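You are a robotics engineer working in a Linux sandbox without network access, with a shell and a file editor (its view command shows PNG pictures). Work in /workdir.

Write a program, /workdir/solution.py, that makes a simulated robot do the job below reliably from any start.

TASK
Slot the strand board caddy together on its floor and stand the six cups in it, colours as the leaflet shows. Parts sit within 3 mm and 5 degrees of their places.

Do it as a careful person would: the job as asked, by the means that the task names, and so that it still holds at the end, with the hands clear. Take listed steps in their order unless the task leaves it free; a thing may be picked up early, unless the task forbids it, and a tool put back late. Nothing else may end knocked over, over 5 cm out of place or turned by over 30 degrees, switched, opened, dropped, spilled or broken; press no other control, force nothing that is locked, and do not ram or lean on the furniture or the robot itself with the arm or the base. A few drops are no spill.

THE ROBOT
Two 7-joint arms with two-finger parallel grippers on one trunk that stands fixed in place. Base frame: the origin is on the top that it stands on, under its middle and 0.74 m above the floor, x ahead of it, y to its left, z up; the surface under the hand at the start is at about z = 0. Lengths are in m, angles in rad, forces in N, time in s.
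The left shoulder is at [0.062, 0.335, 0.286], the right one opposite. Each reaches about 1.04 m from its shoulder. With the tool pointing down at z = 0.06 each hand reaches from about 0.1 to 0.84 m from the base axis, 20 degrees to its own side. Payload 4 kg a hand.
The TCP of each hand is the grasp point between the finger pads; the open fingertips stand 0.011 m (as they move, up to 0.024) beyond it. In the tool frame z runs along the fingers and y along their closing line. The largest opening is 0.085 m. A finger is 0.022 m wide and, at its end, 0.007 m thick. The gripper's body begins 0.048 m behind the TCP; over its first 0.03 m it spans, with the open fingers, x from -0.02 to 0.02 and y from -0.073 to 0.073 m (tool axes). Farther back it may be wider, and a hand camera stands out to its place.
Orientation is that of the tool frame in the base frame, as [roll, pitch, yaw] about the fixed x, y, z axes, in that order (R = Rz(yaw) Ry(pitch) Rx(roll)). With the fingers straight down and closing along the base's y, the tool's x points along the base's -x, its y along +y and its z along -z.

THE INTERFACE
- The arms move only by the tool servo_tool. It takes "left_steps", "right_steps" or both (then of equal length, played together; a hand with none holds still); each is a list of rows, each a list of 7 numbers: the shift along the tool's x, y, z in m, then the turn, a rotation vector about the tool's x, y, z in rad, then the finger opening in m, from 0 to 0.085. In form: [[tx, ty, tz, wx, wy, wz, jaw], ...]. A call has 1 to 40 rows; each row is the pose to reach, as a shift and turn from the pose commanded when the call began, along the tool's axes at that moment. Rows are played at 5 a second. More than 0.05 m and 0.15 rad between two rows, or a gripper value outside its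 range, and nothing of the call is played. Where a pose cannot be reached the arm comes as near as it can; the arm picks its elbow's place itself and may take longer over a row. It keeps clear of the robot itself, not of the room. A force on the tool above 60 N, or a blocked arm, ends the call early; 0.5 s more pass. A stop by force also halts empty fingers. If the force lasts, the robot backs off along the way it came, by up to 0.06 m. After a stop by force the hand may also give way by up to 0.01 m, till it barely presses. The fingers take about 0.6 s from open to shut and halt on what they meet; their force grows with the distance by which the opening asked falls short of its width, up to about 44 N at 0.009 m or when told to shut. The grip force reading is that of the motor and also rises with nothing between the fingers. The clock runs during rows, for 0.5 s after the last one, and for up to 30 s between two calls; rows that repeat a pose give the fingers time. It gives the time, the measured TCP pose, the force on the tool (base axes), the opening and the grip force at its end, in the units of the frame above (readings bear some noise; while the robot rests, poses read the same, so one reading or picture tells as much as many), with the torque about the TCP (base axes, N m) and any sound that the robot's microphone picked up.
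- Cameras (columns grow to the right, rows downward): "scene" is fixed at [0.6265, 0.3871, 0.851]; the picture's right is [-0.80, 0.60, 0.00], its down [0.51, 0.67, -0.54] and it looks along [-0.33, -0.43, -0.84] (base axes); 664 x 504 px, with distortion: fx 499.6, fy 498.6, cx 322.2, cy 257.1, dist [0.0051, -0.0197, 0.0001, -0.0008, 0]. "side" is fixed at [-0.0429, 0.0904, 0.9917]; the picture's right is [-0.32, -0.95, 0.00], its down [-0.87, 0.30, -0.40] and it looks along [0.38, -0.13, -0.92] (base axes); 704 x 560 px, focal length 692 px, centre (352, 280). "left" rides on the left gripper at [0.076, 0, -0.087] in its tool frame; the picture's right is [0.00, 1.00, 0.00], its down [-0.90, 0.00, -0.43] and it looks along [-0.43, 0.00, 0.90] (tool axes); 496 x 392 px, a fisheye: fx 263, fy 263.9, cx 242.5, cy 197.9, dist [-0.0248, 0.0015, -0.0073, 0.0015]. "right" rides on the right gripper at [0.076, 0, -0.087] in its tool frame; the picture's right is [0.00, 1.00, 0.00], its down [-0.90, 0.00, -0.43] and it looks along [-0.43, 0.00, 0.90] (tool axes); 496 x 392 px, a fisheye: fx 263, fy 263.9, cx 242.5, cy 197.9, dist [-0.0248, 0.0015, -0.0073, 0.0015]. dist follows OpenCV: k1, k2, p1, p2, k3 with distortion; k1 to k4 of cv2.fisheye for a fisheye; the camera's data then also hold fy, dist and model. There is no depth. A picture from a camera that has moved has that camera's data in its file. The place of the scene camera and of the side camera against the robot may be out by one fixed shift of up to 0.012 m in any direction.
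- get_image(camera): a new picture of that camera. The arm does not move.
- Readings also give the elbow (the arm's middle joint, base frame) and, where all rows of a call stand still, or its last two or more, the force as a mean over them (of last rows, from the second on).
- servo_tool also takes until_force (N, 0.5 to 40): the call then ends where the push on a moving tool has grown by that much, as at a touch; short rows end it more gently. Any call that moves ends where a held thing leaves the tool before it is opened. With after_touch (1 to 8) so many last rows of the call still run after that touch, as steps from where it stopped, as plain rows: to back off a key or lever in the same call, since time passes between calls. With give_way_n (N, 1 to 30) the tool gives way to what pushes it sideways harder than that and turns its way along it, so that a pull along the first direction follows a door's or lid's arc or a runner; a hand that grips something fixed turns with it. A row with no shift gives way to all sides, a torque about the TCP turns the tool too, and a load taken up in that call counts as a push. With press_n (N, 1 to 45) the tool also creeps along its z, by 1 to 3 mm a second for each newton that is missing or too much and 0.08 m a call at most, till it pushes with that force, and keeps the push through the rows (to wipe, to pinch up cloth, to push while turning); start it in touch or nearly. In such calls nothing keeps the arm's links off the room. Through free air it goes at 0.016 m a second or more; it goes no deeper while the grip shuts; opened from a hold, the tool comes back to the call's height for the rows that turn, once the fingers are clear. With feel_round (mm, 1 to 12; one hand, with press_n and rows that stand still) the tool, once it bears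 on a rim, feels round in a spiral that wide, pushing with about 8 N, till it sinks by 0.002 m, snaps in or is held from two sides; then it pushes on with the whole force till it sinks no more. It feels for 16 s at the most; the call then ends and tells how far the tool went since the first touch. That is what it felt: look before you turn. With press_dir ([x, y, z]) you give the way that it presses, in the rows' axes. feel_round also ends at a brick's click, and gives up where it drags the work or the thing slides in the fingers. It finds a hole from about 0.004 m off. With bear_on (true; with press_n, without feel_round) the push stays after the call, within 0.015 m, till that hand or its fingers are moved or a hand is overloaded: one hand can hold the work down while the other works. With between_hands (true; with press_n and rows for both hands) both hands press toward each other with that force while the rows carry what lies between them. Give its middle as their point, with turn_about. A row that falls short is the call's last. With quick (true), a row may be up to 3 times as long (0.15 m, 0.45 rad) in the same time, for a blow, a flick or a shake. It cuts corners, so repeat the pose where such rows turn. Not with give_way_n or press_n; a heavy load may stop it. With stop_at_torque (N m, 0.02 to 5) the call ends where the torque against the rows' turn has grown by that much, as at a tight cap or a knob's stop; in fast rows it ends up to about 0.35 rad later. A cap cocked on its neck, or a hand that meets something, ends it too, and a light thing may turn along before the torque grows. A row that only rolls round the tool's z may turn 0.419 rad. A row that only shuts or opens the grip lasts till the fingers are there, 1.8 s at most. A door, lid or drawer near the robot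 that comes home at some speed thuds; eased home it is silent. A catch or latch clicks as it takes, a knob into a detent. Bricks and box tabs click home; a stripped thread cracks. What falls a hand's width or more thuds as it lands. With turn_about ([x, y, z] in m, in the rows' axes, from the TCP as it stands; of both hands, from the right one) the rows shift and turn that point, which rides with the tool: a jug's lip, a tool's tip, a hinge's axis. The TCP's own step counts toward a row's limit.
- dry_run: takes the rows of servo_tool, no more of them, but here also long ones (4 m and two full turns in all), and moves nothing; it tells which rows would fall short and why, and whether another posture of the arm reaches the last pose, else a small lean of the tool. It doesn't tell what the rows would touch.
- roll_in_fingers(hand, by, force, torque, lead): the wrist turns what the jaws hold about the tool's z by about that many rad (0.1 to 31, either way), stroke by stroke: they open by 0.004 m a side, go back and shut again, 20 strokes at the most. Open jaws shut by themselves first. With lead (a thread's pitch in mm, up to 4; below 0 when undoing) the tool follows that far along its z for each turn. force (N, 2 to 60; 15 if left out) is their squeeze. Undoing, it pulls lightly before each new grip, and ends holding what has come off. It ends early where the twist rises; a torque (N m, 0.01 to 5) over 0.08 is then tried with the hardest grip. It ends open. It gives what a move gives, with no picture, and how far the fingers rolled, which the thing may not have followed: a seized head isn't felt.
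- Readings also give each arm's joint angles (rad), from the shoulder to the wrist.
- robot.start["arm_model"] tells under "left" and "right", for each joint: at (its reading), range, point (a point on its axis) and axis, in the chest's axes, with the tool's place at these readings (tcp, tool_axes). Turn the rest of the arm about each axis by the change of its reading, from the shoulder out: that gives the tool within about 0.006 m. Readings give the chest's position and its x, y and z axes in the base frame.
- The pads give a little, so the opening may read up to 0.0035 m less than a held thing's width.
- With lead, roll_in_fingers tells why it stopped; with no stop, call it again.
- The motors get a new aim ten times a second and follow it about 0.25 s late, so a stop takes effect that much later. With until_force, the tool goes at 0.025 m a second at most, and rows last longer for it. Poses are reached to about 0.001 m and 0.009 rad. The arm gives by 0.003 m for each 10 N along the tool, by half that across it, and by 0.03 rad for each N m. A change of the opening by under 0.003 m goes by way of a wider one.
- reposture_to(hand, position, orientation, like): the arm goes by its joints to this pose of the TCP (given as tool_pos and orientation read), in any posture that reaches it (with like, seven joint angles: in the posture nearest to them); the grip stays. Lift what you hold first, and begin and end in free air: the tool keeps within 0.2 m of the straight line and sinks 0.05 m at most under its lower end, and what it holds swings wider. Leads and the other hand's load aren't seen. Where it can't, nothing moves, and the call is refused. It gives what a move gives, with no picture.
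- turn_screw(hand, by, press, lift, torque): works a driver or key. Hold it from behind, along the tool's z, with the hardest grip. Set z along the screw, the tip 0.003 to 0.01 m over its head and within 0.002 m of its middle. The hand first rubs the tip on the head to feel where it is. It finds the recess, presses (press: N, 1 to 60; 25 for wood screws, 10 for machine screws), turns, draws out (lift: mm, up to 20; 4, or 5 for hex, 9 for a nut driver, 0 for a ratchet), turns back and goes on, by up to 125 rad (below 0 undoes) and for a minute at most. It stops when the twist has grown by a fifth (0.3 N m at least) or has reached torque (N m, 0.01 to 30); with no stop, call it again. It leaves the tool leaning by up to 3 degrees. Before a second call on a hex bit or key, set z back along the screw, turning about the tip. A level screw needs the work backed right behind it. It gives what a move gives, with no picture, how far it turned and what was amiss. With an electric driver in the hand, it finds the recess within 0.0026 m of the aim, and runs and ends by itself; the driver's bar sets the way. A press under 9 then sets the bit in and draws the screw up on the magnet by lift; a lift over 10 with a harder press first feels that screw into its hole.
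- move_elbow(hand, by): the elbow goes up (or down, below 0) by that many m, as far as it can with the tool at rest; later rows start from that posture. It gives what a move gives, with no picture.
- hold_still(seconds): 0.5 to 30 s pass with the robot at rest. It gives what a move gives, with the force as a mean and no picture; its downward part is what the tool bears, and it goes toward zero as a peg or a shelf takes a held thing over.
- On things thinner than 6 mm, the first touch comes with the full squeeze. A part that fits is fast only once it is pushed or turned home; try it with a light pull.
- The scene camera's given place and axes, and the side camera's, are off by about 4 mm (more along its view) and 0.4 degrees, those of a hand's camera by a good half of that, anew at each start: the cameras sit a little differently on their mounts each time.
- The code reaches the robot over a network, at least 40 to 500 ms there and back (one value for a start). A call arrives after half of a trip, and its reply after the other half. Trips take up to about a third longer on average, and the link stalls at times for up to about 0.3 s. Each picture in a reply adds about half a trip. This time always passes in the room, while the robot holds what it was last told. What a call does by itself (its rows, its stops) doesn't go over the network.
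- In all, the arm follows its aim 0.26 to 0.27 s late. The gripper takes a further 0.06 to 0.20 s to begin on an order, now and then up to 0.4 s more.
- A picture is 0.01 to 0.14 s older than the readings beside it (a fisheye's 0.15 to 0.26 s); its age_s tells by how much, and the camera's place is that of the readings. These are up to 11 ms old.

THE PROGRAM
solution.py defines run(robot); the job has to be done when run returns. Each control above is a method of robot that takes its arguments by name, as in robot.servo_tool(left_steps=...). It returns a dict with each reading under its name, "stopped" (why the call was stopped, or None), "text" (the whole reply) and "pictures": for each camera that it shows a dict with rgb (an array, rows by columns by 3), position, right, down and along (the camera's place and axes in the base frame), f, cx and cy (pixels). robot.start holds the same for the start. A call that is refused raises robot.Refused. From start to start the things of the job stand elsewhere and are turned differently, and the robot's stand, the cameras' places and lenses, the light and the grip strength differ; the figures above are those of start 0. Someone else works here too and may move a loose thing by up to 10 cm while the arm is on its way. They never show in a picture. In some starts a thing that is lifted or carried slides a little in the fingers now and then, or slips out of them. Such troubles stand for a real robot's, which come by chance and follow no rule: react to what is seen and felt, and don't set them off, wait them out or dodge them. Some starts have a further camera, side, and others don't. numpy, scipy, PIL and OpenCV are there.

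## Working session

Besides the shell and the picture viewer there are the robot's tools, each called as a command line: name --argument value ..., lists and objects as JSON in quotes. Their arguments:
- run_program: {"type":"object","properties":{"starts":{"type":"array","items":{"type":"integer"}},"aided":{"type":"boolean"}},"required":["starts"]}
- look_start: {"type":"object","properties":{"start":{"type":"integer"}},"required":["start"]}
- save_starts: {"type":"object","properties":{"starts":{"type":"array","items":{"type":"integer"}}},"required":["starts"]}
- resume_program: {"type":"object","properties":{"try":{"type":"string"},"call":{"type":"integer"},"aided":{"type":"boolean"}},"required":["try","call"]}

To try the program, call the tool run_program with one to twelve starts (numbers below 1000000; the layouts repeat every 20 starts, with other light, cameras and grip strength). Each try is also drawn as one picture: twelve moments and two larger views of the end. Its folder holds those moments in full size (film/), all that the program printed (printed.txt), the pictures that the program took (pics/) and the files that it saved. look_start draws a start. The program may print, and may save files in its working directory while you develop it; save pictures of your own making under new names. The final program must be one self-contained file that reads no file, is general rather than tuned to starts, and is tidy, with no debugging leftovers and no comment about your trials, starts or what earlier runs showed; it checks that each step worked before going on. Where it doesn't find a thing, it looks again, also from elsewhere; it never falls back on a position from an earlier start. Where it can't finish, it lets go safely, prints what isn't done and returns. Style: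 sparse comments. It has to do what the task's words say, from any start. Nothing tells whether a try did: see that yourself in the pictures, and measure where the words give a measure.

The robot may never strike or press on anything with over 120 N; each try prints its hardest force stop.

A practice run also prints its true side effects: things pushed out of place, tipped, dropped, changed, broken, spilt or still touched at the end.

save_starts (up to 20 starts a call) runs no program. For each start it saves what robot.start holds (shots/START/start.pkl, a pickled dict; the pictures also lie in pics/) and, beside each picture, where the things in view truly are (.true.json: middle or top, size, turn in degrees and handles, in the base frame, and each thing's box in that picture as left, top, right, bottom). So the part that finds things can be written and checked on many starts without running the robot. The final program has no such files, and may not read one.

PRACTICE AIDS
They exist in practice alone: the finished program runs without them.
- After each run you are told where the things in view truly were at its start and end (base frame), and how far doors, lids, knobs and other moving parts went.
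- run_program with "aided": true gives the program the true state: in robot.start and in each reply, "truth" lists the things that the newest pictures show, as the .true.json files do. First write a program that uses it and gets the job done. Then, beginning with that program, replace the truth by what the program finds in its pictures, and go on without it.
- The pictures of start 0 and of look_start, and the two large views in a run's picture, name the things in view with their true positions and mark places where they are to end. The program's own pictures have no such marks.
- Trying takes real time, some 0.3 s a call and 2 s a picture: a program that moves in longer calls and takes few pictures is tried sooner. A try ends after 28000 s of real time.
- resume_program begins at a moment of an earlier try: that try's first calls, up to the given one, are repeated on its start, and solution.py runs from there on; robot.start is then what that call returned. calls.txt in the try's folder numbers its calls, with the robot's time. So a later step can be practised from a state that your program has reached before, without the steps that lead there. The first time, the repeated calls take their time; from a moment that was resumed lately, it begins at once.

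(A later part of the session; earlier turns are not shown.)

```bash
cd /workdir && cat src/f_watch.py | sed -n 95,203p; ls runs/043_start282/pics | tail -5
```

```text
    def search(self, arm, root):
        """Look for a thing from higher up and from other sides."""
        for z, yaw in ((0.3, 0.0), (0.34, 1.7), (0.34, -1.7)):
            if self.travel(arm, self.over(arm, root.pose[:3, 3], z, yaw)):
                if self.locate(self.view(arm.name), root):
                    return
        if root.kind != 'cup':
            raise Trouble(f'the {root} is not to be seen')
        self.find_fallen(arm, root, [root.middle])

    def stereo_pairs(self, arm, spot, height):
        pairs = []
        for yaw in (1.9, 0, -1.9):
            goals = [self.over(arm, spot, height, yaw) @ shift(0.024, y) for y in (-0.025, 0.025)]
            pairs.append([self.view(arm.name) for goal in goals if self.travel(arm, goal, 0.085)])
        return [pair for pair in pairs if len(pair) == 2]

    def find_fallen(self, arm, body, spots):
        """Find a thing that may lie anyhow, first near these spots and then all round them."""
        body.parent, body.astray = None, True
        self.things = [b for b in self.things if b is not body]
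        spots = list(spots) + [spots[0] + (x, y, 0) for x, y in ((0, 0.2), (0, -0.2), (0.15, 0), (-0.15, 0))]
        for attempt in range(8):
            spot = np.r_[spots[0][:2], 0.03]
            if attempt > 1:
                arm = self.handy_arm(spot, self.other(arm), 0.15 * (attempt == 2))
            self.take_arm(arm)
            pairs = self.stereo_pairs(arm, spot, 0.2) or self.stereo_pairs(arm, spot, 0.3)
            for view in itertools.chain(*pairs): LOG('keep', view, 'fallen')
            for root in self.roots() if pairs else ():
                sights = [likeness(pair[:1], self.family(root), self.things)[1] for pair in pairs]
                if max(sights) > 0.6 and np.linalg.norm(root.middle - spot) < 0.3:
                    self.locate(pairs[np.argmax(sights)][0], root)
            score = (find_cup if body.kind == 'cup' else find_board)(body, pairs, self.things, spot) if pairs else 0
            LOG('say', 'NOTE found', str(body), '%.2f' % score, np.round(body.middle * 1000), body.pose[:3, 2].round(2), 'spot', np.round(spot * 1000))
            off = np.linalg.norm((body.middle - spot)[:2])
            if score > (1.45 if body.kind == 'cup' else 1.0) and off < 0.14:
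                self.things.append(body)
                return
            spots = [body.middle] + spots[1:] if score > 0.9 and off > 0.07 else spots[1:] + spots[:1]
        raise Trouble(f'the {body} has fallen and is not to be seen')

    def look_round(self, arm, body, above, jaw):
        """Measure a thing that is astray from about the pose above its grip; False if it is not as expected."""
        views = [self.view(arm.name) for y in (-0.035, 0.035, 0) if self.travel(arm, above @ shift(0, y), jaw)]
        other, was = self.other(arm), body.local
        scene, pads = self.things + [hand_body(other.pose, other.opening)], shift(z=tip_reach(other.opening) - 0.004)
        pivots = sorted(0.1 * np.arange(-12, 13), key=abs) if body is other.held else [0]
        for angle in pivots:
            body.local = pads @ frame(turn=(0, angle, 0)) @ inv(pads) @ was
            fit = Fit(views, [body], scene, {body: ANY_WAY / 3}, ROUGH)
            agreement, count = fit.agreement()
            LOG('look', arm, views, fit) if not angle or agreement > 0.7 else 0
            if agreement >= (0.7 if angle else 0.5) and count >= 30:
                LOG('say', 'NOTE pivoted', angle, mm(body.local @ inv(was))) if body is other.held else 0
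                return True
        body.local = was
        return False

    def watch(self, view):
        """Follow things that are no longer where they stood; gives those that cannot be found in this view."""
        gone = []
        for root in self.roots():
            share, sight = likeness([view], self.family(root), self.things)
            if sight > 0.5 and share < 0.5 + 0.1 * (root.kind != 'cup'):
                LOG('say', 'amiss', str(root), share, sight)
                if not self.locate(view, root):
                    gone.append(root)
        return gone

    def follow_held(self, arm, view):
        body = arm.held
        was = body.local
        if arm.grain is None:
            pads = Body('cup', np.eye(4), arm)
            body.parent = pads
            match = Fit([view], [body], self.things, {pads: IN_FINGERS}, ROUGH[1:]).agreement()[0]
            slide = twist(pads.local)
            turned, sunk = abs(slide[4]) > 0.055, arm.pose[2, :3] @ slide[:3] < -0.003
            body.parent = arm
            if match > 0.6 and (turned or sunk):
                body.local = frame(slide[:3], slide[3:] * turned) @ was
        else:
            pose, match = arm.grain.slid(view, was)
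            body.local = pose if match > 0.25 else was
        LOG('held', body, was, match)

    def glance(self, arm, root):
        """Measure anew what the hand holds and the thing that it touches."""
        view = self.view(arm.name)
        self.follow_held(arm, view)
        fit = Fit([view], self.family(root), self.things, {root: PLANAR}, FINE)
        LOG('look', arm, view, fit)
        if fit.agreement()[0] < 0.55:
            fit.undo()

    def look(self, arm, root, reaches=FINE):
        """Measure a thing, and what the hand holds, anew; False if the thing was far from where it stood."""
        view, was = self.view(arm.name), root.pose
        if arm.held:
            self.follow_held(arm, view)
        gone = self.watch(view) if self.locate(view, root, reaches) else [root]
        if gone:
            self.rise(arm, 0.05)
        for thing in gone:
            if thing is root or not arm.held:
                self.search(arm, thing)
        gone = [thing for thing in gone if thing is root or not arm.held]
        return not gone and apart(was, root.pose)[0] < 0.012
277_scene.png
278_side.json
278_side.png
279_right.json
279_right.png
```

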